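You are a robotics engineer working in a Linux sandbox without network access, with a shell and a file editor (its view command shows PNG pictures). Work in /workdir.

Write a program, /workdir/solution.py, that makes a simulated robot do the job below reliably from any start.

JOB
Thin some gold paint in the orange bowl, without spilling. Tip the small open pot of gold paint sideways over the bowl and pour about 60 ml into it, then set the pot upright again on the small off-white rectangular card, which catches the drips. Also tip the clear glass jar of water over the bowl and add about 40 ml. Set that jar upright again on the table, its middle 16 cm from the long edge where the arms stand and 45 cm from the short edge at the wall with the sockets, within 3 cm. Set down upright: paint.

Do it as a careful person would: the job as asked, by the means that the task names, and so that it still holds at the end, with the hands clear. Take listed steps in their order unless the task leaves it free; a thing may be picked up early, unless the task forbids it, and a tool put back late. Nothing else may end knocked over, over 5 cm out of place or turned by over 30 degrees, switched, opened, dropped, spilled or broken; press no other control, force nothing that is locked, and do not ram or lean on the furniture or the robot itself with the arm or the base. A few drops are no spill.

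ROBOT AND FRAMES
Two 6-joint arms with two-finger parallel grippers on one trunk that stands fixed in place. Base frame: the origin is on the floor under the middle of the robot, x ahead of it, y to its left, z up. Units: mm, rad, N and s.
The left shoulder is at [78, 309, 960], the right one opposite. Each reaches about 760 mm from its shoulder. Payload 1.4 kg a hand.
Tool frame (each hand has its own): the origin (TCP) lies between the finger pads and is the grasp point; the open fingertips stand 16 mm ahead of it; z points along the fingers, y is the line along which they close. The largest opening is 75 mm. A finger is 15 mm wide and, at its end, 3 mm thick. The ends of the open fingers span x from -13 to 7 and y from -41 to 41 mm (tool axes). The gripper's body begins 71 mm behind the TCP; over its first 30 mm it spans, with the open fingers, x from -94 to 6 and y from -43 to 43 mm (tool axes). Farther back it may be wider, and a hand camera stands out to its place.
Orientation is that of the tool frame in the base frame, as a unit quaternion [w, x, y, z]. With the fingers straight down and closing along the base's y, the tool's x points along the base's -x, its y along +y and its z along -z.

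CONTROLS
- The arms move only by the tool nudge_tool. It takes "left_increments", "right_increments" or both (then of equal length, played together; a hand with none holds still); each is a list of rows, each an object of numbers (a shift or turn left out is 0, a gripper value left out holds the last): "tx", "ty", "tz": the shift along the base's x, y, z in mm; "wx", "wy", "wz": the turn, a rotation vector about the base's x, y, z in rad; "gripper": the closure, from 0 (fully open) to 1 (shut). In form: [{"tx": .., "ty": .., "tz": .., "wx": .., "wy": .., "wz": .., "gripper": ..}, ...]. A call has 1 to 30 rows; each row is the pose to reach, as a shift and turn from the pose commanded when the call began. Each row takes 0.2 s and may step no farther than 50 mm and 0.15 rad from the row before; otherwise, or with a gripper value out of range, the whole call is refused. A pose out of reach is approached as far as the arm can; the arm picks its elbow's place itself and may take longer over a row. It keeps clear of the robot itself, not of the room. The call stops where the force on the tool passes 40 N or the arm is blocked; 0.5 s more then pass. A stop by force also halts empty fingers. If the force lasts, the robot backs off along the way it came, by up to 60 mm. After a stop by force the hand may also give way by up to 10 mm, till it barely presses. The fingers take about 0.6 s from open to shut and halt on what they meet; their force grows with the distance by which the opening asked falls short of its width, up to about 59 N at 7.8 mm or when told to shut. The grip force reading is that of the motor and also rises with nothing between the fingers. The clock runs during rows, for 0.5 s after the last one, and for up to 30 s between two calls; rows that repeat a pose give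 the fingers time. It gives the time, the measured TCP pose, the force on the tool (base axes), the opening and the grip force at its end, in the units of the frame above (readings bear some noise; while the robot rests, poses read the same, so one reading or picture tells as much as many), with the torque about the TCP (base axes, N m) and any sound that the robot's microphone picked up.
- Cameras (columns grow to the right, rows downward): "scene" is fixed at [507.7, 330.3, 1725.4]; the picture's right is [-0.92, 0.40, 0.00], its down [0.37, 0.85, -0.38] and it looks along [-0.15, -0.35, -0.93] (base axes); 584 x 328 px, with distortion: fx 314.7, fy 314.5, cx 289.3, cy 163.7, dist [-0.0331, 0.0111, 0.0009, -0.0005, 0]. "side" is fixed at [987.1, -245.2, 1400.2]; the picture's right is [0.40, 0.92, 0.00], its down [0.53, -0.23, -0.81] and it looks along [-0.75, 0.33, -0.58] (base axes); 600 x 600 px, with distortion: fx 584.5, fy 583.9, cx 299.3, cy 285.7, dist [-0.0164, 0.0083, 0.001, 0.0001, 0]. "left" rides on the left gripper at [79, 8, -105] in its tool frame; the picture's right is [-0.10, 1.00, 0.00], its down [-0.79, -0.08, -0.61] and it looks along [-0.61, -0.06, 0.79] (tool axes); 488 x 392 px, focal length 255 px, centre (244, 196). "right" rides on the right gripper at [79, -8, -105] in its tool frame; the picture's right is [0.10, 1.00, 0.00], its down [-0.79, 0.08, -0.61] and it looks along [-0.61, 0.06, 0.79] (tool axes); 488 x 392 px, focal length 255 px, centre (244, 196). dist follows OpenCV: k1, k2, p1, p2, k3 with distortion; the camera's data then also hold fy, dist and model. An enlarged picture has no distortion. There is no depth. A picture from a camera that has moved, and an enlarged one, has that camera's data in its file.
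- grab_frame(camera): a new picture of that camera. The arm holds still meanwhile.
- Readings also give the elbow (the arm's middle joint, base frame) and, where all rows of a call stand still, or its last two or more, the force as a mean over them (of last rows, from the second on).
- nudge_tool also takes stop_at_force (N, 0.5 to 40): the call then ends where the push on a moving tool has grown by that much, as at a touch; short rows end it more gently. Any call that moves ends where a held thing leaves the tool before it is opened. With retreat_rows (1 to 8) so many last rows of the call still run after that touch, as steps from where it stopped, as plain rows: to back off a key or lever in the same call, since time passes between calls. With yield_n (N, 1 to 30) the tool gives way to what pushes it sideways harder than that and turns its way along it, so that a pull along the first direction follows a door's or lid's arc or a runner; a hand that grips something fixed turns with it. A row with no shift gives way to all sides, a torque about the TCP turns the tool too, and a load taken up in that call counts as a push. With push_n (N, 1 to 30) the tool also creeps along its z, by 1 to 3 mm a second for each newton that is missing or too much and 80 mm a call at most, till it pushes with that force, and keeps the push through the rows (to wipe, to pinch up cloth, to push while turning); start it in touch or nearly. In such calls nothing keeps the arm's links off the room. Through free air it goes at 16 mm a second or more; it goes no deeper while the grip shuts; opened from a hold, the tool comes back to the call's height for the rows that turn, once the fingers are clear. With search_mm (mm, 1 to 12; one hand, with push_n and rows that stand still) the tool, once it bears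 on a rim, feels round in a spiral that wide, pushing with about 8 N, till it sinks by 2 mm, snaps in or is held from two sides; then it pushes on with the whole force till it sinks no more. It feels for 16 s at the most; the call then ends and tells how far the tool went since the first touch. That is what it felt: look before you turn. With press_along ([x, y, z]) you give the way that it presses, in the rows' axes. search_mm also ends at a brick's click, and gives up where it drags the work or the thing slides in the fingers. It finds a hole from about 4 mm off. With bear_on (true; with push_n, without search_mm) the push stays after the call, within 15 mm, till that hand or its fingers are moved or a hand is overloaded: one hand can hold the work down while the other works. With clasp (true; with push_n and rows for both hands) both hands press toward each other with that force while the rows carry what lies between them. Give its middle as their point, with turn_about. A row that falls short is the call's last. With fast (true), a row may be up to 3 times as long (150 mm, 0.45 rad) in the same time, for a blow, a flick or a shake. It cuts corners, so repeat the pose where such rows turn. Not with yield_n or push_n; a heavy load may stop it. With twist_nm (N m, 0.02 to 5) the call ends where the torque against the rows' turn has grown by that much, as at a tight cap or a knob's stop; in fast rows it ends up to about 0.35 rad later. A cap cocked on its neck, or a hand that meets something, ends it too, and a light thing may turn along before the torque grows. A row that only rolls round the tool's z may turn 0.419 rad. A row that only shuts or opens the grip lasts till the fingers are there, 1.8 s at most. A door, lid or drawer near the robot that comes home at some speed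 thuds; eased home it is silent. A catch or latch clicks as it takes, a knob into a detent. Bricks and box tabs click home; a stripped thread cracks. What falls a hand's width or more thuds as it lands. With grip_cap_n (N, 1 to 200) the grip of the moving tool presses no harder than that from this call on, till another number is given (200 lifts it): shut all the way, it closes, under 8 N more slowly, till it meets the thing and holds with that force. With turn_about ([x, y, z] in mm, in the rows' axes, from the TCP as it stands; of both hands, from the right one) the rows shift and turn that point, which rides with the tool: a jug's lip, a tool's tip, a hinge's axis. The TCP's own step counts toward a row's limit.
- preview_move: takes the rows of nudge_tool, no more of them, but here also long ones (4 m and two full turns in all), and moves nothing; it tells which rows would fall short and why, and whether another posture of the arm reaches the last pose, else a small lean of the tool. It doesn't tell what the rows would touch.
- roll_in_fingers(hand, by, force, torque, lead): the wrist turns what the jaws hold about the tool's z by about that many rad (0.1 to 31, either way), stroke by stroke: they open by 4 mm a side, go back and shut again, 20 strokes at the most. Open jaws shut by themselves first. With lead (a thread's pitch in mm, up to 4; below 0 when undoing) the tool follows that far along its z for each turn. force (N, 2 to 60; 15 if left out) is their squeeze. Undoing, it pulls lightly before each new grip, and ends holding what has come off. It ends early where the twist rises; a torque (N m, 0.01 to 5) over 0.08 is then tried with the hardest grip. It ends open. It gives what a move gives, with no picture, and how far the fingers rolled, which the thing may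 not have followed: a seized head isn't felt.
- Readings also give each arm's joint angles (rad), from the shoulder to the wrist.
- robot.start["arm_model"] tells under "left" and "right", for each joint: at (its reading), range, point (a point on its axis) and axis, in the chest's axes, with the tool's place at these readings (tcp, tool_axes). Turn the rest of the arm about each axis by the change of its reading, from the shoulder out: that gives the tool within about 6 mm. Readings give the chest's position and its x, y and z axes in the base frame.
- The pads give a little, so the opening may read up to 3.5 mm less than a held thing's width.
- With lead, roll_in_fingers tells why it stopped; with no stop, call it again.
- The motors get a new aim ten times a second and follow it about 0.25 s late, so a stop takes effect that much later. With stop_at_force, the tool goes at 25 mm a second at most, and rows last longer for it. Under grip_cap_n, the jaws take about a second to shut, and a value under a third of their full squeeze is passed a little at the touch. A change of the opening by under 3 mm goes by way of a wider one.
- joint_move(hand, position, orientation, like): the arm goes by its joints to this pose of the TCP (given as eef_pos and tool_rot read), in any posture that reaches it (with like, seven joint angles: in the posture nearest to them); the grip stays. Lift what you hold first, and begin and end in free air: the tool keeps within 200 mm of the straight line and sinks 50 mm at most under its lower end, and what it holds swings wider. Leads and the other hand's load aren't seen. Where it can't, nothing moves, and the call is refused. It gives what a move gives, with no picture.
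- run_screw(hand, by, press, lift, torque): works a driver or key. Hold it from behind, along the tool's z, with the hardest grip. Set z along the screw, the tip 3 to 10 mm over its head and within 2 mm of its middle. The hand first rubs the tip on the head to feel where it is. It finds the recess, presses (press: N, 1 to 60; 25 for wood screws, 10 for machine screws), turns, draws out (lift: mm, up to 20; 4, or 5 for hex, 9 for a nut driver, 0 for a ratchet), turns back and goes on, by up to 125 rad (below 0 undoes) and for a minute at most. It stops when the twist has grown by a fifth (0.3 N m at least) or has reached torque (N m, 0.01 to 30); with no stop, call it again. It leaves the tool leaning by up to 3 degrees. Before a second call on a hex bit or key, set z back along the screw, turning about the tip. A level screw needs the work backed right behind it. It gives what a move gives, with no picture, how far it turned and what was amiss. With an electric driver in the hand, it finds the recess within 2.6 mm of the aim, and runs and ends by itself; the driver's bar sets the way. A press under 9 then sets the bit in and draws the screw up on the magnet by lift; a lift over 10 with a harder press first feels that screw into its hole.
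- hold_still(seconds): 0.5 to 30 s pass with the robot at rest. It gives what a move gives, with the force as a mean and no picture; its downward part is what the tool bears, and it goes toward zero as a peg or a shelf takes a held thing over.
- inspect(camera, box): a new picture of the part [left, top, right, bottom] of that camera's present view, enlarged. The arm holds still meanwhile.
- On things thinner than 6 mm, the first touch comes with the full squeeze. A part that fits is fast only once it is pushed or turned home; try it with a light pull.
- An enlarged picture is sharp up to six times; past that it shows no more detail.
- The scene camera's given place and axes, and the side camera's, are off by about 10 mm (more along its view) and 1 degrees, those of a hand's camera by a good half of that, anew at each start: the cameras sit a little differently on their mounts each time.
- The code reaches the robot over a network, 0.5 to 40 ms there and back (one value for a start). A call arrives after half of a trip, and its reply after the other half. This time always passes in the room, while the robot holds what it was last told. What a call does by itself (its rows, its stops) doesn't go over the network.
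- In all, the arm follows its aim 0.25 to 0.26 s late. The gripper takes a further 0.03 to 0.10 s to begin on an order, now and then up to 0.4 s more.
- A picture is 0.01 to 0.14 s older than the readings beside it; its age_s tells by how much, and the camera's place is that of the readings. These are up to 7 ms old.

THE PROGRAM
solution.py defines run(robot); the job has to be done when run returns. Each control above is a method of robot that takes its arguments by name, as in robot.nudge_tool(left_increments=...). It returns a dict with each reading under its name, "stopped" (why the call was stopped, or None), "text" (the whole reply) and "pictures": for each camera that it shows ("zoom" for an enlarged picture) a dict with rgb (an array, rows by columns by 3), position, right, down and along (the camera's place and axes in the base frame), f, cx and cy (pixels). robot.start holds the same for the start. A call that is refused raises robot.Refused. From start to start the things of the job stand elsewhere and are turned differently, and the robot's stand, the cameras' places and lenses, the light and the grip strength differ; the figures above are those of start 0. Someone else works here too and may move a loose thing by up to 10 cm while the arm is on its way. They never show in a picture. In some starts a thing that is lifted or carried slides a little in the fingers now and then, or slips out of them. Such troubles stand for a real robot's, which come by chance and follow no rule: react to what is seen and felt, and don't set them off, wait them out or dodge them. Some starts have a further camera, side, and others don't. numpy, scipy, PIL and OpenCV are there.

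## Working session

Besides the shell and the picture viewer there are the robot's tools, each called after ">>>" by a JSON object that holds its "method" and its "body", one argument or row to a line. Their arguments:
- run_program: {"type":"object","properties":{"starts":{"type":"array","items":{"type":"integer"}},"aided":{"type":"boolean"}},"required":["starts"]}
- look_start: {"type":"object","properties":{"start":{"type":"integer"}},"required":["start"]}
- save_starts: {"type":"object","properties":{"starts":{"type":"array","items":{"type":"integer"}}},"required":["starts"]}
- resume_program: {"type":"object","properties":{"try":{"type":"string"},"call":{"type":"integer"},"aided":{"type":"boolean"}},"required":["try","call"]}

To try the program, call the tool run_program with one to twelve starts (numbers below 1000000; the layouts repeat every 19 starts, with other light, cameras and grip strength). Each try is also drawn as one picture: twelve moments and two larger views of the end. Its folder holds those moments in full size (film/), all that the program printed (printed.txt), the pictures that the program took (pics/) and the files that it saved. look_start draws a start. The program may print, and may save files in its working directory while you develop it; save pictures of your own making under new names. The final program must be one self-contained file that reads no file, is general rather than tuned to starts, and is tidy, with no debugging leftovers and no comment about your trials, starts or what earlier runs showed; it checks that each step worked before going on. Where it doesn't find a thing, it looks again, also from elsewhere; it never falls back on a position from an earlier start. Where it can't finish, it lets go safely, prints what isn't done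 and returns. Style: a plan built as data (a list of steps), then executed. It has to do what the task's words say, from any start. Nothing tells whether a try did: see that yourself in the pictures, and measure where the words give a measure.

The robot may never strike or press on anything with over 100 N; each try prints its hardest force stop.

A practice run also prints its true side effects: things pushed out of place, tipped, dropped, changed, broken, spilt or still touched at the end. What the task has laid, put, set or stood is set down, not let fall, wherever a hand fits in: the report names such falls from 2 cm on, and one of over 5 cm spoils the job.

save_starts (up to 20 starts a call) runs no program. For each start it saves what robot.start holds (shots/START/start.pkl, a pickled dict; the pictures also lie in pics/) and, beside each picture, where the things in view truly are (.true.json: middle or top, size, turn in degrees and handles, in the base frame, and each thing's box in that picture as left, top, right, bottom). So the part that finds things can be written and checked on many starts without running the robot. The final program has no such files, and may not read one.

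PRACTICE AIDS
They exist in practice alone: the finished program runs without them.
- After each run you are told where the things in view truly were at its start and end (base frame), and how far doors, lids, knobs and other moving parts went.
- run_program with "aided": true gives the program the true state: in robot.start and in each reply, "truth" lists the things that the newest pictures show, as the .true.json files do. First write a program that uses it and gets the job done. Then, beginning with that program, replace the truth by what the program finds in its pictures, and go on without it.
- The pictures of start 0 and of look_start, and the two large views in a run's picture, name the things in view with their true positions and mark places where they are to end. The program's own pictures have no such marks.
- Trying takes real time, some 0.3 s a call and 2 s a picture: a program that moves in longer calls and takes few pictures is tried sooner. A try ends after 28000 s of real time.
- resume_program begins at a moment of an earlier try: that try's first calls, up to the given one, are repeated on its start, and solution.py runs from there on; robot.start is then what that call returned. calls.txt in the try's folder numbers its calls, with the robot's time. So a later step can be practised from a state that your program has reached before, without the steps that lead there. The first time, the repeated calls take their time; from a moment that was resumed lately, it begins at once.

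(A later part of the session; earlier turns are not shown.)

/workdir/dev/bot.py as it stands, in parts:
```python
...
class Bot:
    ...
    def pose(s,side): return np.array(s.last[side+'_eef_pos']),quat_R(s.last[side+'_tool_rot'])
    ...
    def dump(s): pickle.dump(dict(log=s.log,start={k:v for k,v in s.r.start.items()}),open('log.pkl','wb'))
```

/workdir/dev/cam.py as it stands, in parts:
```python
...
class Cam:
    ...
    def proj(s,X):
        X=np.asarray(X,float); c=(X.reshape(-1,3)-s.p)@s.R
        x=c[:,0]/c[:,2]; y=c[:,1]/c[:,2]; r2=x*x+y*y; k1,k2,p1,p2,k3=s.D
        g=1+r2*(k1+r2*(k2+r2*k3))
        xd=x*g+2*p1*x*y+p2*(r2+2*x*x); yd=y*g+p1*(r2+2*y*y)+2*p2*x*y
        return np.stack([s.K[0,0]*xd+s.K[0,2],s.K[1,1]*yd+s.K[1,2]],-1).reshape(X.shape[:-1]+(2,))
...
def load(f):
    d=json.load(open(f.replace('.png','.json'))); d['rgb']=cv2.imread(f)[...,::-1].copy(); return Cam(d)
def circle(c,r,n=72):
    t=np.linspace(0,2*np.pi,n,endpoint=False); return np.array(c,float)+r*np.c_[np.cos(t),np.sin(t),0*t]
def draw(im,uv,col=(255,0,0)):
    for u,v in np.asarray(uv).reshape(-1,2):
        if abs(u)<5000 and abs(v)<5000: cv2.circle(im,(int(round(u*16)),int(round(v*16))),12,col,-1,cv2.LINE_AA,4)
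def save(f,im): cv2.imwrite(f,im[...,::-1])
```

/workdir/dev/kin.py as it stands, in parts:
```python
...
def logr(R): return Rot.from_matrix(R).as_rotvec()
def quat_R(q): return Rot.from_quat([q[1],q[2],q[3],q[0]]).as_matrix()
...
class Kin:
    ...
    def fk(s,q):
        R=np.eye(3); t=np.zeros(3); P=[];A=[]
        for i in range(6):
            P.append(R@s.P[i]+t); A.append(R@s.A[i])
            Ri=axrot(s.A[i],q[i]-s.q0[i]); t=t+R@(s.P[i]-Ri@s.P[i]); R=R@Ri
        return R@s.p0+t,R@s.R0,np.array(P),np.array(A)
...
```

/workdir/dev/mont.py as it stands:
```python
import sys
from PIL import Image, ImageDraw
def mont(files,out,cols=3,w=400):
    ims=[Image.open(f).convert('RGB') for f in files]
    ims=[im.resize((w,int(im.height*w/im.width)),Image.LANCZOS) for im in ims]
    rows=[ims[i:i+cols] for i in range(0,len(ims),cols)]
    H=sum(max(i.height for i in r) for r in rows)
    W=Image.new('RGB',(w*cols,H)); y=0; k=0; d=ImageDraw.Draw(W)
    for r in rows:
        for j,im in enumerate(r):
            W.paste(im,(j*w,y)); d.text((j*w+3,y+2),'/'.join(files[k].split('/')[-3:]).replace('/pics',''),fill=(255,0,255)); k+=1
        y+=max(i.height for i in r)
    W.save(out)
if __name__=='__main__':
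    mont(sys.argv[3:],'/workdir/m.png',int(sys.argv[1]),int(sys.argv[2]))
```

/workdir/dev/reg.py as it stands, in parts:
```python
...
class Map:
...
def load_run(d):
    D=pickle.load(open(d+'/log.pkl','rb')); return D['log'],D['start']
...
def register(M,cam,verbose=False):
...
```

View /workdir/m.png

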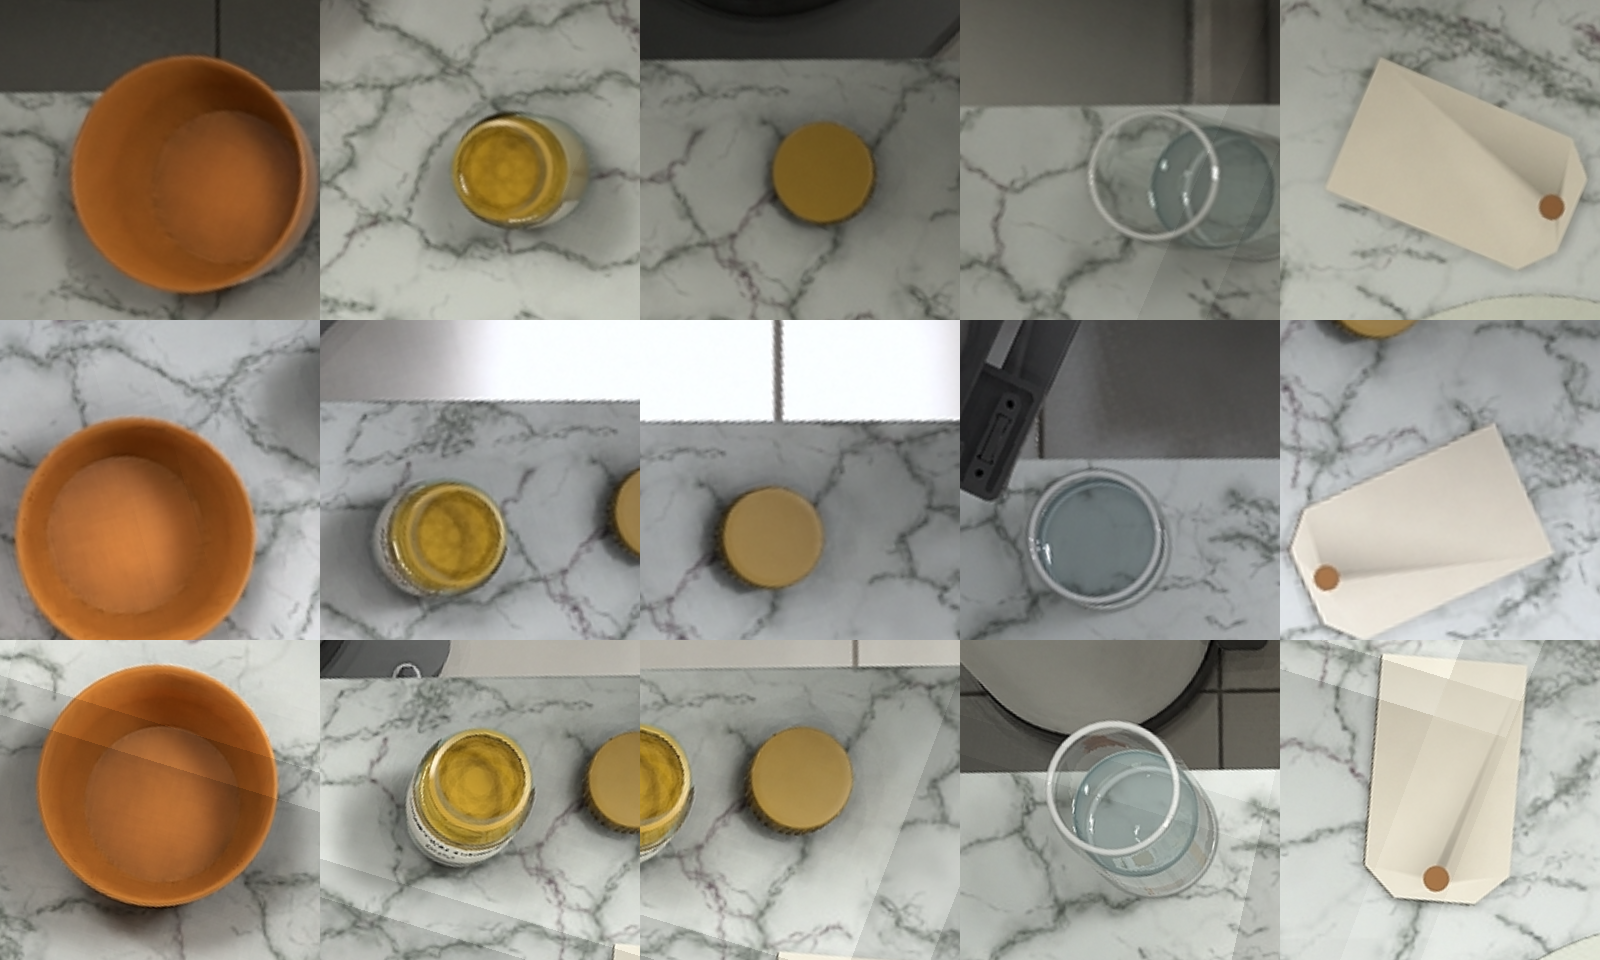

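```bash
cd /workdir/dev; cat > t_fit.py <<'EOF'
from reg import *
np.set_printoptions(precision=1,suppress=True,linewidth=200)
for d in ('../runs/005_start0','../runs/005_start4','../runs/005_start13'):
    S,out=pickle.load(open(d+'/reg.pkl','rb')); K={s:Kin(S,s) for s in ('left','right')}
    rows=[];ys=[];sides=[]
    for side,rd,cp,cR,rp,rR,n,rms in out:
        q=np.array(rd[side+'_joint angles'])[[0,1,3,4,5,6]]; p,R,P,A=K[side].fk(q)
        J=np.r_[np.cross(A,cp-P).T,A.T]
        tau=np.cross(cp-P,[0,0,-1.]); tau=(tau*A).sum(1)/300
        H=np.zeros((6,7+2*18)); o=7+(18 if side=='right' else 0)
        H[:3,:3]=np.eye(3); r=cp-[450,0,750]
        H[:3,3:6]=np.cross(np.eye(3),r).T; H[3:,3:6]=np.eye(3); H[:3,6]=r
        H[:,o:o+6]=J; H[:3,o+6:o+9]=R; H[3:,o+9:o+12]=R; H[:,o+12:o+18]=J*tau
        rows.append(H); ys.append(np.r_[rp-cp,logr(rR@cR.T)]); sides.append(side)
    for grav in (1e-6,0.02):
        sig=np.r_[20,20,2,.005,.005,.015,.015,np.tile(np.r_[[.05]*6,[4]*3,[.008]*3,[grav]*6],2)]
        w=np.r_[[1/2.]*3,[1/.008]*3]; keep=np.ones(len(ys),bool)
        for it in range(3):
            Hs=np.vstack([h*w[:,None] for h,k in zip(rows,keep) if k]); Y=np.concatenate([y*w for y,k in zip(ys,keep) if k])
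            x=np.linalg.solve(Hs.T@Hs+np.diag(1/sig**2),Hs.T@Y)
            res=np.array([y-h@x for h,y in zip(rows,ys)]); keep=np.linalg.norm(res*w,axis=1)<5
        print(d,'grav',grav,'kept',keep.sum(),len(keep),'rms',res[keep,:3].std(0),np.degrees(res[keep,3:].std(0)).round(2))
        print('  map',x[:3],np.degrees(x[3:6]),'%.3f'%x[6])
        for o in (7,25): print('  dq',np.degrees(x[o:o+6]),'mount',x[o+6:o+9],np.degrees(x[o+9:o+12]),'grav',np.degrees(x[o+12:o+18]))
        print('  outliers',[(i,res[i,:3],np.degrees(res[i,3:])) for i in np.nonzero(~keep)[0]])
EOF
python3 t_fit.py
```

```text
../runs/005_start0 grav 1e-06 kept 32 34 rms [1.1 1.1 1.1] [0.2 0.3 0.2]
  map [10.6 31.7 -0.6] [ 0.2 -0.5  2.5] -0.009
  dq [ 1.5  0.7 -0.9 -1.5 -3.  -1.8] mount [-4.2  0.2  1.3] [ 0.3 -0.5  0. ] grav [ 0.  0.  0.  0.  0. -0.]
  dq [-3.2 -0.8  1.6  3.2 -2.5 -3.5] mount [-2.6  2.3  3.3] [ 0.1  0.1 -0.1] grav [ 0. -0.  0.  0. -0. -0.]
  outliers [(np.int64(12), array([ 9.9,  0.7, 12.3]), array([-0.3, -3.1, -0.1])), (np.int64(18), array([-11.2,  -8. , -17. ]), array([-1.9,  3.5, -0.3]))]
../runs/005_start0 grav 0.02 kept 32 34 rms [1.  1.1 1.1] [0.2 0.2 0.2]
  map [10.5 31.2 -0.9] [ 0.1 -0.5  2.5] -0.008
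  dq [ 1.5  0.3 -1.  -1.5 -3.  -1.7] mount [-4.2  0.1  1.4] [ 0.3 -0.3  0. ] grav [ 0.   0.3  0.1  0.5  0.2 -0.6]
  dq [-3.2 -0.6  1.3  3.2 -2.6 -3.4] mount [-2.7  2.5  3.7] [ 0.1  0.1 -0.2] grav [ 0.  -0.2  0.5  0.5 -0.2 -0.4]
  outliers [(np.int64(12), array([ 9.6,  0.7, 12.5]), array([-0.3, -3.1, -0.1])), (np.int64(18), array([-11.1,  -8.2, -17.6]), array([-2. ,  3.6, -0.3]))]
../runs/005_start4 grav 1e-06 kept 32 34 rms [1.  0.7 1.1] [0.2 0.2 0.2]
  map [30.5  2.   0.7] [ 0.1 -0.4  1.9] -0.003
  dq [ 1.1 -0.1 -0.2 -1.4 -1.6 -0.3] mount [ 1.9  6.8 -6.3] [-0.1 -0.2 -0.2] grav [ 0.  0.  0.  0. -0. -0.]
  dq [-1.9  0.2 -0.1  3.   0.3 -0.9] mount [-3.3 -0.5  0.7] [-0.1 -0.2 -0. ] grav [ 0. -0.  0.  0.  0. -0.]
  outliers [(np.int64(12), array([ 9.4,  2. , 14.2]), array([-0.4, -3. , -0. ])), (np.int64(18), array([ -6.6,  -3. , -13.6]), array([-1.8,  3.4, -0.2]))]
../runs/005_start4 grav 0.02 kept 32 34 rms [0.9 0.8 1.1] [0.2 0.2 0.2]
  map [30.5  1.6  0.3] [ 0.  -0.4  1.8] -0.003
  dq [ 1.1 -0.6 -0.3 -1.2 -1.6 -0.3] mount [ 1.9  6.7 -6.1] [-0.1 -0.1 -0.2] grav [ 0.   0.4  0.1  0.9 -0.  -0.5]
  dq [-1.8  0.3 -0.2  2.9  0.3 -0.9] mount [-3.3 -0.6  0.7] [-0.1 -0.1  0. ] grav [ 0.  -0.1  0.3  0.3  0.3 -0.4]
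  outliers [(np.int64(12), array([ 9.1,  2.1, 14.6]), array([-0.3, -3. , -0.1])), (np.int64(18), array([ -6.7,  -3.2, -14. ]), array([-1.8,  3.4, -0.2]))]
../runs/005_start13 grav 1e-06 kept 33 34 rms [0.7 1.1 0.8] [0.2 0.2 0.2]
  map [-15.8   6.4   1.8] [ 0.1 -0.3  1.3] 0.006
  dq [ 1.2  0.4 -0.6 -2.5  1.5  1.3] mount [-2.7 -2.2 -1.3] [-0.5 -0.2  0. ] grav [ 0.  0.  0.  0. -0. -0.]
  dq [-0.3  0.1  0.1 -0.9  1.1 -2.1] mount [-0.2  2.2 -0.3] [ 0.4 -0.3 -0.1] grav [ 0.  0.  0.  0.  0. -0.]
  outliers [(np.int64(12), array([11.2, -0.7, 16.2]), array([-0.5, -3.5,  0.1]))]
../runs/005_start13 grav 0.02 kept 33 34 rms [0.7 1.  0.7] [0.2 0.1 0.2]
  map [-15.9   6.2   1.4] [ 0.1 -0.3  1.3] 0.007
  dq [ 1.2  0.  -0.7 -2.5  1.4  1.4] mount [-2.9 -2.2 -1.2] [-0.5 -0.1  0. ] grav [ 0.   0.2  0.2  0.1 -0.2 -0.7]
  dq [-0.3 -0.4 -0.1 -0.8  1.2 -2.1] mount [-0.9  2.7  0.4] [ 0.4 -0.2 -0.1] grav [ 0.   0.4  0.6  0.6  0.3 -0.3]
  outliers [(np.int64(12), array([10.7, -0.7, 16.3]), array([-0.5, -3.5,  0.1]))]
```

```bash
cd /workdir/dev; cat > t_met2.py <<'EOF'
from reg import *
from scipy.optimize import minimize
from scipy.ndimage import map_coordinates
import mont
np.set_printoptions(precision=2,suppress=True,linewidth=200)
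L,S=load_run('../runs/005_start0'); tiles=[Cam(l['pic']) for l in L if l['tag']=='tile']; M=Map(tiles)
P='../runs/003_start0/pics/'
def fix(full,zs):
    c=load(P+full+'.png'); r,n,rms=register(M,c); print(full,n,rms,r.p-c.p); out=[r]
    for z in zs:
        k=load(P+z+'.png'); k.p,k.R=r.p,r.R; out.append(k)
    return out
side,zp,zj,zb=fix('000_side',['001_zoom','002_zoom','003_zoom'])
lf,lz=fix('009_left',['010_zoom']); rf,rz=fix('017_right',['018_zoom'])
def tile_for(X):
    return max(tiles,key=lambda c:-np.abs((c.proj(np.array(X,float))-[292,164])/[292,164]).max())
pickle.dump((zp,zj,zb,lz,rz,lf,rf,tiles),open('/tmp/met.pkl','wb'))
EOF
python3 t_met2.py
cat > t_met3.py <<'EOF'
from reg import *
from scipy.optimize import minimize
from scipy.ndimage import map_coordinates
import mont
np.set_printoptions(precision=2,suppress=True,linewidth=200)
zp,zj,zb,lz,rz,lf,rf,tiles=pickle.load(open('/tmp/met.pkl','rb'))
def tile_for(X):
    return max(tiles,key=lambda c:-np.abs((c.proj(np.array(X,float))-[292,164])/[292,164]).max())
def score(cam,img,x,mode,w):
    a=cam.proj(circle(x[:3],x[3],120)); t=np.roll(a,-1,0)-np.roll(a,1,0); t/=np.linalg.norm(t,axis=1)[:,None]; n=np.c_[t[:,1],-t[:,0]]
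    px=w*cam.K[0,0]/np.linalg.norm(cam.p-x[:3])
    g=lambda p:np.stack([map_coordinates(img[...,k],[p[:,1],p[:,0]],order=1,mode='nearest') for k in range(3)],-1)
    if mode=='edge': return np.mean(np.sqrt(np.linalg.norm(g(a+n*px)-g(a-n*px),axis=1)))
    c=g(a); return np.mean(np.sqrt(np.maximum(0,((c-g(a+n*px))*(c-g(a-n*px))).sum(1)))**.5)
def fit(cams,x0,mode,w):
    x=np.array(x0,float)
    for blur in (3,1.5,0.7):
        ims=[cv2.GaussianBlur(c.rgb.astype(np.float32),(0,0),blur*0.4*c.K[0,0]/np.linalg.norm(c.p-x[:3])) for c in cams]
        r=minimize(lambda x:-sum(score(c,i,x,mode,w) for c,i in zip(cams,ims)),x,method='Nelder-Mead',options=dict(initial_simplex=np.vstack([x,x+np.eye(4)*blur*.7]),xatol=.02,fatol=1e-3)); x=r.x
    return x
fs=[]
def show(cams,xs):
    for c in cams:
        im=c.rgb.copy()
        for x in xs: draw(im,c.proj(circle(x[:3],x[3],50)))
        f=f'/tmp/s{len(fs)}.png'; save(f,im); fs.append(f)
b=[zb,tile_for([378,-63,800])]; rim=fit(b,[379.5,-62.5,801,59],'edge',.5); fl=fit(b,[379.5,-62.5,755,39],'edge',.5); print('bowl',rim,fl); show(b[:1],[rim,fl])
p=[zp,lz,tile_for([510,87,800])]; ring=fit(p,[510,88,822,23],'ridge',2.); liq=fit(p,[510,88,803,27],'edge',.5); print('pot',ring,liq); show(p[:2],[ring,liq,np.r_[ring[:2],836,22],np.r_[ring[:2],750,30]])
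j=[zj,rz,tile_for([381,-253,800])]; jr=fit(j,[381,-253,839,32],'ridge',2.5); w=fit(j,[381,-253,793,32],'edge',.5); print('jar',jr,w); show(j[:2],[jr,w,np.r_[jr[:2],750,35]])
mont.mont(fs,'/workdir/m.png',3,560)
EOF
python3 t_met3.py
```

```text
000_side 589 0.37372692125529905 [  6.92  12.75 -12.89]
009_left 50 0.2111652690941244 [11.36 13.68  2.13]
017_right 46 0.22269071986160613 [14.78 12.52 -8.63]
bowl [380.36 -64.1  801.07  58.01] [379.08 -63.56 755.81  39.55]
pot [511.05  87.29 824.05  23.57] [512.47  86.61 803.92  29.49]
jar [ 380.48 -253.39  838.04   31.17] [ 381.41 -252.58  791.62   32.5 ]
```

View /workdir/m.png

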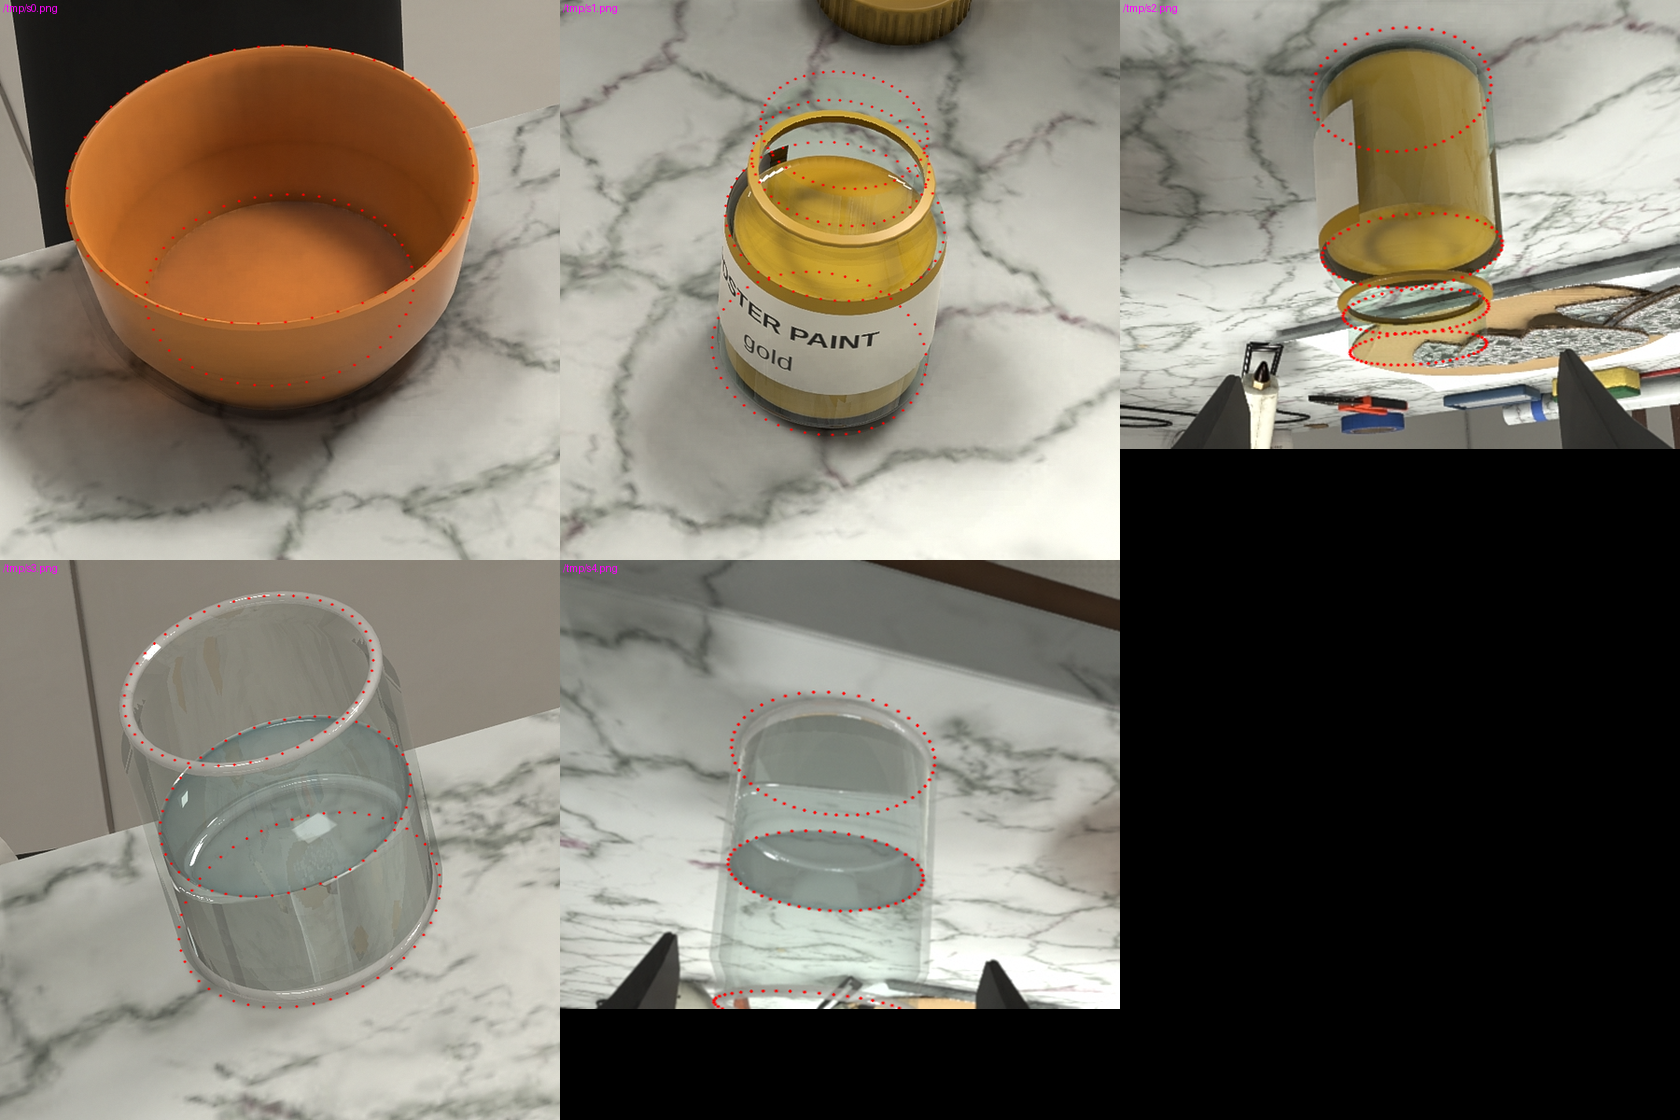

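```bash
cd /workdir/dev; cat > p1_geometry.py <<'EOF'
"""Thin the gold paint: pour 60 ml of paint and 40 ml of water into the orange bowl.

The scene camera gives a top view of the veined table. Each picture from a hand is matched to
that view, which calibrates the arms; all places are given in the frame of that view (mm, rad).
"""
import copy
from dataclasses import dataclass
from typing import NamedTuple

import cv2
import numpy as np
from scipy.optimize import least_squares
from scipy.spatial.transform import Rotation

TABLE_Z = 750.0
UP = np.array([0.0, 0.0, 1.0])
DEG = np.pi / 180


class Trouble(Exception):
    """A step did not work."""


# ---------------------------------------------------------------- geometry

def rotation(vector):
    return cv2.Rodrigues(np.asarray(vector, float))[0]


def rotation_vector(matrix):
    return Rotation.from_matrix(matrix).as_rotvec()


def heading(angle):
    return np.array([np.cos(angle), np.sin(angle), 0.0])


def bearing(vector):
    return np.arctan2(vector[1], vector[0])


def at_height(place, height):
    return np.array([place[0], place[1], TABLE_Z + height])


def unit_circle(count):
    angles = np.linspace(0, 2 * np.pi, count, endpoint=False)
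    return np.c_[np.cos(angles), np.sin(angles), np.zeros(count)]


class Pose(NamedTuple):
    p: np.ndarray
    R: np.ndarray

    def __matmul__(self, other):
        return Pose(self.p + self.R @ other.p, self.R @ other.R)

    def inverse(self):
        return Pose(-self.R.T @ self.p, self.R.T)

    def apply(self, points):
        return np.asarray(points) @ self.R.T + self.p

    def shifted(self, shift):
        return Pose(self.p + shift, self.R)

    def offset_to(self, other):
        """Shift and turn, in the outer axes, that take this pose to the other."""
        return np.r_[other.p - self.p, rotation_vector(other.R @ self.R.T)]

    def moved(self, offset):
        return Pose(self.p + offset[:3], rotation(offset[3:]) @ self.R)


def hand_axes(azimuth, pitch):
    """Tool axes with the fingers closing level, leaning by pitch from straight down toward azimuth."""
    return rotation(azimuth * UP) @ rotation([0, -pitch, 0]) @ np.diag([-1.0, 1.0, -1.0])


def eased(count):
    """Fractions of a move, row by row, with a soft start and end."""
    return 0.5 - 0.5 * np.cos(np.pi * np.arange(1, count + 1) / count)


# ---------------------------------------------------------------- pictures

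class View:
    """A picture with its camera."""

    def __init__(self, picture):
        self.rgb = np.ascontiguousarray(picture["rgb"], np.uint8)
        u, _, vt = np.linalg.svd(np.array([picture["right"], picture["down"], picture["along"]], float).T)
        self.pose = Pose(np.array(picture["position"], float), u @ vt)
        self.f = picture["f"]
        self.K = np.array([[self.f, 0, picture["cx"]], [0, picture.get("fy", self.f), picture["cy"]], [0, 0, 1.0]])
        self.dist = np.array(picture.get("dist", np.zeros(5)), float)
        self.size = np.array(self.rgb.shape[1::-1])
        self.free = np.ones(self.rgb.shape[:2], bool)

    def placed(self, pose):
        view = copy.copy(self)
        view.pose = pose
        return view

    def project(self, points):
        """Pixels of the points; those behind the camera land far outside the picture."""
        local = (np.asarray(points, float) - self.pose.p) @ self.pose.R
        depth = np.maximum(local[..., 2], 1e-3)
        x, y = (local[..., 0] / depth).clip(-9, 9), (local[..., 1] / depth).clip(-9, 9)
        if self.dist.any():
            k1, k2, p1, p2, k3 = self.dist
            r2 = np.minimum(x * x + y * y, 3)
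            gain = 1 + r2 * (k1 + r2 * (k2 + r2 * k3))
            x, y = (x * gain + 2 * p1 * x * y + p2 * (r2 + 2 * x * x),
                    y * gain + p1 * (r2 + 2 * y * y) + 2 * p2 * x * y)
        return np.stack([self.K[0, 0] * x + self.K[0, 2], self.K[1, 1] * y + self.K[1, 2]], -1)

    def on_table(self, pixels):
        flat = cv2.undistortPoints(np.asarray(pixels, float).reshape(-1, 1, 2), self.K, self.dist).reshape(-1, 2)
        rays = np.c_[flat, np.ones(len(flat))] @ self.pose.R.T
        return self.pose.p + rays * (TABLE_Z - self.pose.p[2]) / np.minimum(rays[:, 2:], -1e-3)

    def sees(self, pixels):
        inside = ((pixels > 2) & (pixels < self.size - 3)).all(-1)
        index = np.where(inside[..., None], pixels, 0).round().astype(int)
        return inside & self.free[index[..., 1], index[..., 0]]


def sample(image, pixels):
    """Bilinear values of the image at an array of pixels of any shape."""
    flat = np.asarray(pixels, np.float32).reshape(-1, 2)
    padded = np.zeros((-(-len(flat) // 1024) * 1024, 2), np.float32)
    padded[:len(flat)] = flat
    values = cv2.remap(image, padded.reshape(-1, 1024, 2), None, cv2.INTER_LINEAR, borderMode=cv2.BORDER_REPLICATE)
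    return values.reshape(len(padded), -1)[:len(flat)].reshape(pixels.shape[:-1] + image.shape[2:])


def blur(image, sigma):
    return cv2.GaussianBlur(np.asarray(image, np.float32), (0, 0), sigma)


def plane_grid(corner, shape, height=0.0, step=1.0):
    x, y = np.meshgrid(corner[0] + step * np.arange(shape[0]), corner[1] + step * np.arange(shape[1]), indexing="ij")
    return np.stack([x, y, np.full_like(x, TABLE_Z + height)], -1)


def veins(rgb, valid):
    """The fine pattern of a surface, without its shading."""
    weight = valid.astype(np.float32)
    grey = np.log(rgb.astype(np.float32).mean(-1) + 12) * weight

    def mean(image, sigma):
        return blur(image, sigma) / np.maximum(blur(weight, sigma), 1e-3)

    detail = (mean(grey, 1.2) - mean(grey, 7)) * weight
    return np.clip(detail / (np.sqrt(mean(detail ** 2, 14)) + 0.02), -2.5, 2.5)


class TableMap:
    """A top view of the table at 1 mm a pixel, against which pictures are placed."""

    CORNER, SHAPE = np.array([200.0, -900.0]), (680, 1560)
    PATCH = 16

    def __init__(self, views):
        grid = plane_grid(self.CORNER, self.SHAPE)
        total, weights = np.zeros(self.SHAPE, np.float32), np.zeros(self.SHAPE, np.float32)
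        for view in views:
            pixels = view.project(grid)
            valid = view.sees(pixels)
            weight = valid * np.minimum(pixels, view.size - pixels).min(-1).clip(0, 25)
            total += weight * veins(sample(view.rgb, pixels), valid)
            weights += weight
        self.known = weights > 0
        self.pattern = total / np.maximum(weights, 1e-3)

    def _usable(self, view, grid):
        pixels = view.project(grid)
        grain = ((grid - view.pose.p) ** 2).sum(-1) / max(view.pose.p[2] - TABLE_Z, 1) / view.f
        return pixels, view.sees(pixels) & (grain < 3.5)

    def _matches(self, view, reach):
        """Pairs of a place on the table and the pixel that shows it."""
        half, places, spots = self.PATCH, [], []
        known = self.known[::8, ::8]
        rows, columns = np.nonzero(self._usable(view, plane_grid(self.CORNER, known.shape, step=8))[1] & known)
        if len(rows) < 40:
            return np.zeros((0, 3)), np.zeros((0, 2))
        first = 8 * np.array([rows.min(), columns.min()])
        shape = 8 * np.array([rows.max(), columns.max()]) - first + 1
        pixels, valid = self._usable(view, plane_grid(self.CORNER + first, shape))
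        rgb = sample(view.rgb, pixels)
        valid &= rgb.min(-1) > 0.45 * np.percentile(rgb.min(-1)[valid], 75)
        pattern = veins(rgb, valid)
        stride = int(np.clip(np.sqrt(valid.sum() / 300), 8, 24))
        for i in range(half, shape[0] - half, stride):
            for j in range(half, shape[1] - half, stride):
                patch = np.s_[i - half:i + half + 1, j - half:j + half + 1]
                if valid[patch].mean() < 0.85 or pattern[patch].std() < 0.3:
                    continue
                low = np.maximum(first + (i, j) - half - reach, 0)
                high = first + (i, j) + half + reach + 1
                fit = cv2.matchTemplate(self.pattern[low[0]:high[0], low[1]:high[1]], pattern[patch],
                                        cv2.TM_CCOEFF_NORMED)
                _, best, _, (b, a) = cv2.minMaxLoc(fit)
                if best > 0.55 and 0 < a < fit.shape[0] - 1 and 0 < b < fit.shape[1] - 1:
                    peak = (a + vertex(fit[a - 1:a + 2, b]), b + vertex(fit[a, b - 1:b + 2]))
                    places.append(at_height(self.CORNER + low + peak + half, 0))
                    spots.append(pixels[i, j])
        return np.reshape(places, (-1, 3)), np.reshape(spots, (-1, 2))

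    def locate(self, view, rough):
        """The pose from which the picture was taken and its covariance, or None."""
        offset = np.zeros(6)
        for reach, tolerance in ((70, 3.5), (14, 1.8), (5, 1.0))[0 if rough else 1:]:
            current = view.placed(view.pose.moved(offset))
            places, spots = self._matches(current, reach)
            if len(places) < 12:
                return None
            _, agree = cv2.findHomography(current.on_table(spots)[:, :2], places[:, :2], cv2.RANSAC, tolerance,
                                          maxIters=5000)
            if agree is None or agree.sum() < 12:
                return None
            places, spots = places[agree.ravel() > 0], spots[agree.ravel() > 0]

            def misfit(x):
                seen = view.placed(view.pose.moved(x)).on_table(spots)
                return np.r_[(seen - places)[:, :2].ravel(), x[:3] / 30, x[3:] / 0.15]

            fit = least_squares(misfit, offset, loss="soft_l1", x_scale=[1] * 3 + [0.005] * 3)
            offset = fit.x
        if np.std(fit.fun[:-6]) > 0.7:
            return None
        return view.pose.moved(offset), np.linalg.inv(fit.jac.T @ fit.jac)


def vertex(three):
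    """Where the parabola through three values peaks, from the middle one."""
    bend = three[0] - 2 * three[1] + three[2]
    return 0.5 * (three[0] - three[2]) / bend if bend < -1e-9 else 0.0

EOF
python3 - <<'EOF'
import sys; sys.path.insert(0,'/workdir/dev')
from reg import *
np.set_printoptions(precision=2,suppress=True,linewidth=200)
# FK against readings, camera mount, finger apex statistics
S,out=pickle.load(open('../runs/005_start0/reg.pkl','rb')); K={s:Kin(S,s) for s in ('left','right')}
E=[];Mo={'left':[],'right':[]}
for side,rd,cp,cR,rp,rR,n,rms in out:
    q=np.array(rd[side+'_joint angles'])[[0,1,3,4,5,6]]; p,R,P,A=K[side].fk(q); Rt=quat_R(rd[side+'_tool_rot']); pt=np.array(rd[side+'_eef_pos'])
    E.append(np.r_[pt-p,np.degrees(logr(Rt@R.T))]); Mo[side].append(np.r_[Rt.T@(cp-pt),(Rt.T@cR).T.ravel()])
E=np.array(E); print(E.mean(0),E.std(0),np.abs(E).max(0))
np.set_printoptions(precision=4)
for s in Mo: print(s,np.median(Mo[s],0)); print(np.array(Mo[s])[:,:3].round(1).T)
EOF
```

```text
[-0.14  0.35  0.05  0.   -0.01  0.02] [0.25 0.24 0.35 0.06 0.07 0.06] [0.56 0.79 0.76 0.16 0.16 0.18]
left [  79.3472    7.4795 -104.602    -0.098     0.9952   -0.0014   -0.7865   -0.0785   -0.6129   -0.61     -0.0592    0.7901]
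[[  79.4   79.5   79.3   79.2   79.2   79.8   79.1   79.6   79.3   79.8   79.5   79.8   79.5   79.2   79.2   78.7   79.3]
 [   7.6    7.3    7.2    7.5    7.5    7.2    7.1    7.8    7.     7.7    7.5    7.4    7.5    7.3    7.5    7.6    7.7]
 [-104.7 -104.4 -104.7 -104.6 -104.4 -104.6 -104.6 -105.1 -104.5 -104.5 -104.5 -104.4 -104.8 -104.7 -104.7 -105.2 -105.2]]
right [  79.0945   -8.1012 -104.3482    0.0973    0.9952    0.0004   -0.786     0.0774   -0.6134   -0.6105    0.0598    0.7897]
[[  78.5   78.5   79.1   79.1   79.1   79.4   79.3   79.3   78.4   79.2   79.2   78.8   79.    79.5   79.1   78.9   79.5]
 [  -8.1   -8.    -8.5   -8.    -8.    -8.5   -8.2   -8.6   -8.1   -7.9   -8.2   -8.1   -8.5   -7.7   -7.9   -7.8   -7.6]
 [-104.4 -104.3 -104.1 -104.3 -104.5 -104.3 -104.5 -104.4 -104.1 -104.2 -104.5 -104.5 -104.5 -104.  -104.3 -104.2 -103.9]]
```

```bash
cd /workdir/dev; python3 - <<'EOF'
from reg import *
rows=[]
for d in ('../runs/005_start0','../runs/005_start13'):
    L,S=load_run(d); row=[]
    for side in ('left','right'):
        ims=np.array([l['pic']['rgb'] for l in L if l['cam']==side])
        row.append(cv2.resize(np.percentile(ims,80,axis=0).astype(np.uint8)[110:],None,fx=1.6,fy=1.6))
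    rows.append(np.hstack(row))
save('/workdir/m.png',np.vstack(rows))
EOF
```

```text
(no output)
```

View /workdir/m.png

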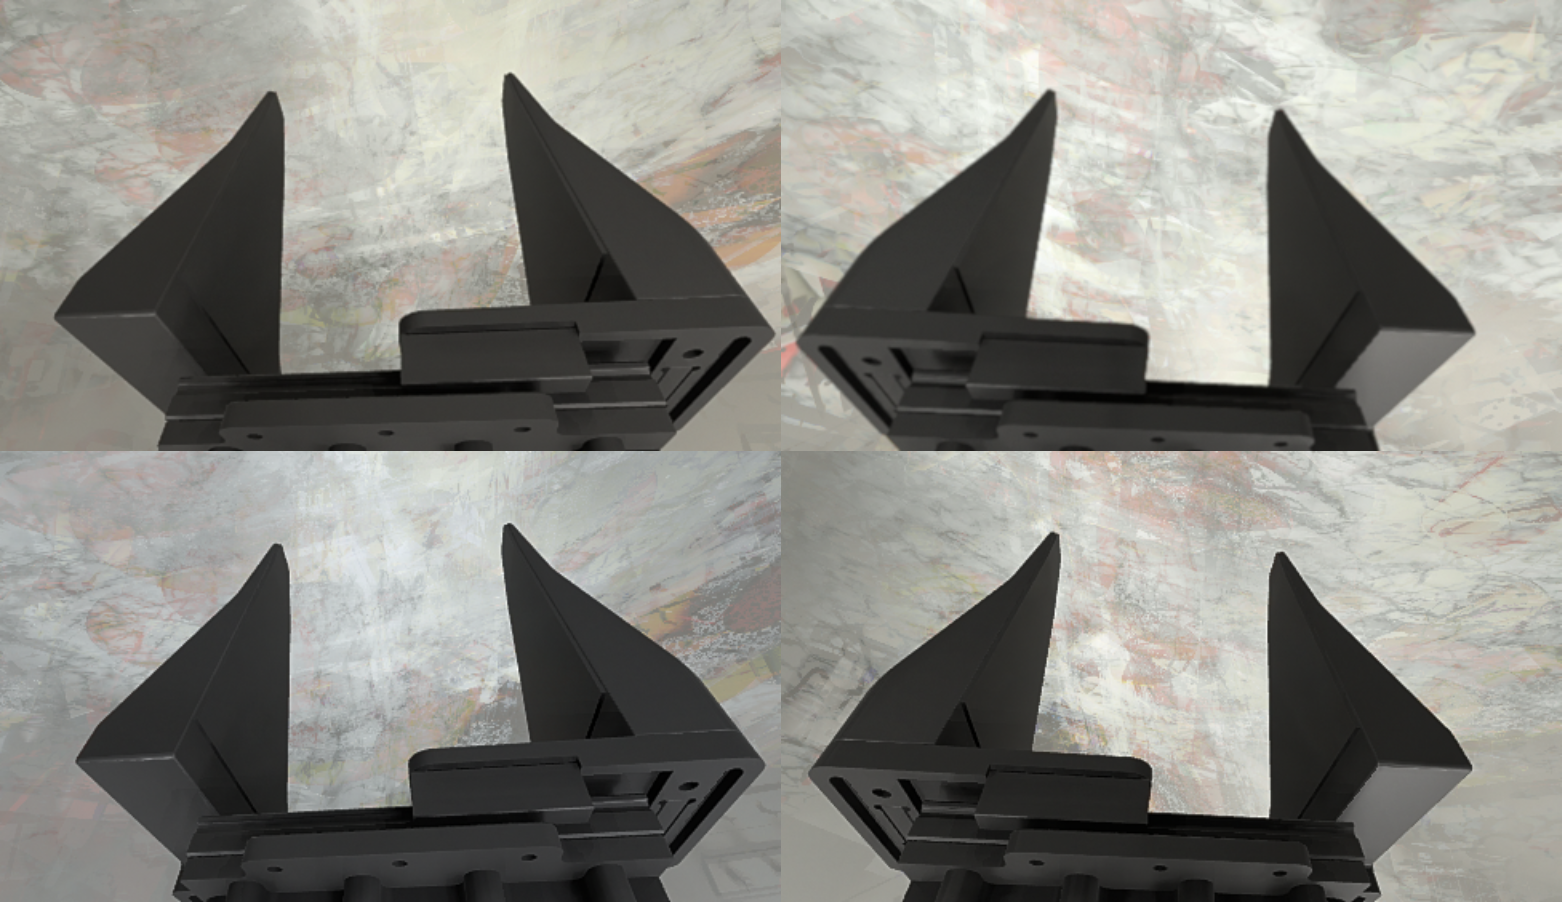

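```bash
cd /workdir/dev; python3 - <<'EOF'
from p1_geometry import *
import pickle
from kin import quat_R
np.set_printoptions(precision=2,suppress=True,linewidth=200)
def apex(rgb,guess):
    g=rgb.max(-1).astype(np.float32); u,v=np.round(guess).astype(int)
    w=g[v-22:v+35,u-28:u+28]; dark=np.percentile(w[-8:],15); light=np.median(w[:15])
    if light<2*dark: return None
    m=(w<(dark+light)/2).astype(np.uint8); m=cv2.morphologyEx(m,cv2.MORPH_OPEN,np.ones((2,2)))
    n,lab=cv2.connectedComponents(m,connectivity=4); k=np.bincount(lab[-1][lab[-1]>0]).argmax(); r,c=np.nonzero(lab==k)
    if r.min()==0: return None
    top=r<r.min()+5
    if top.sum()>40: return None
    return np.array([c[top].mean()+u-28-.5,r.min()+v-22-.5])
for side in ('left','right'):
  A=[]
  for i in range(38):
    s=pickle.load(open(f'../shots/{i}/start.pkl','rb')); v=View(s['pictures'][side]); T=Pose(np.array(s[side+'_eef_pos']),quat_R(s[side+'_tool_rot']))
    v=v.placed(T.inverse()@v.pose); row=[]
    for y in (-39,39):
        a=apex(v.rgb,v.project([3,y,16.]))
        if a is None: row+= [np.nan]*2; continue
        ray=v.pose.R@np.r_[(a-[244,196])/255,1]; P=v.pose.p+ray*(16-v.pose.p[2])/ray[2]; row+=list(P[:2])
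    A.append(row)
  A=np.array(A); print(side,np.nanmean(A,0),np.nanmedian(A,0),np.nanstd(A,0),np.isnan(A).sum(0),'gap',np.nanmean(A[:,3]-A[:,1]),np.nanstd(A[:,3]-A[:,1]),'dx',np.nanmedian(A[:,2]-A[:,0]),np.nanstd(A[:,2]-A[:,0]))
EOF
```

```text
left [  5.04 -37.72   4.87  39.68] [  4.83 -37.71   4.25  38.8 ] [3.17 4.28 3.21 3.97] [4 4 2 2] gap 77.7108775661729 3.783939742254805 dx 0.06481072335106575 0.7912619215563507
right [  6.25 -38.84   6.14  39.95] [  6.41 -39.44   6.31  39.8 ] [3.84 3.82 3.76 3.88] [3 3 7 7] gap 78.8461450890239 3.8248254560039827 dx -0.18791560328806156 1.9042352379429925
```

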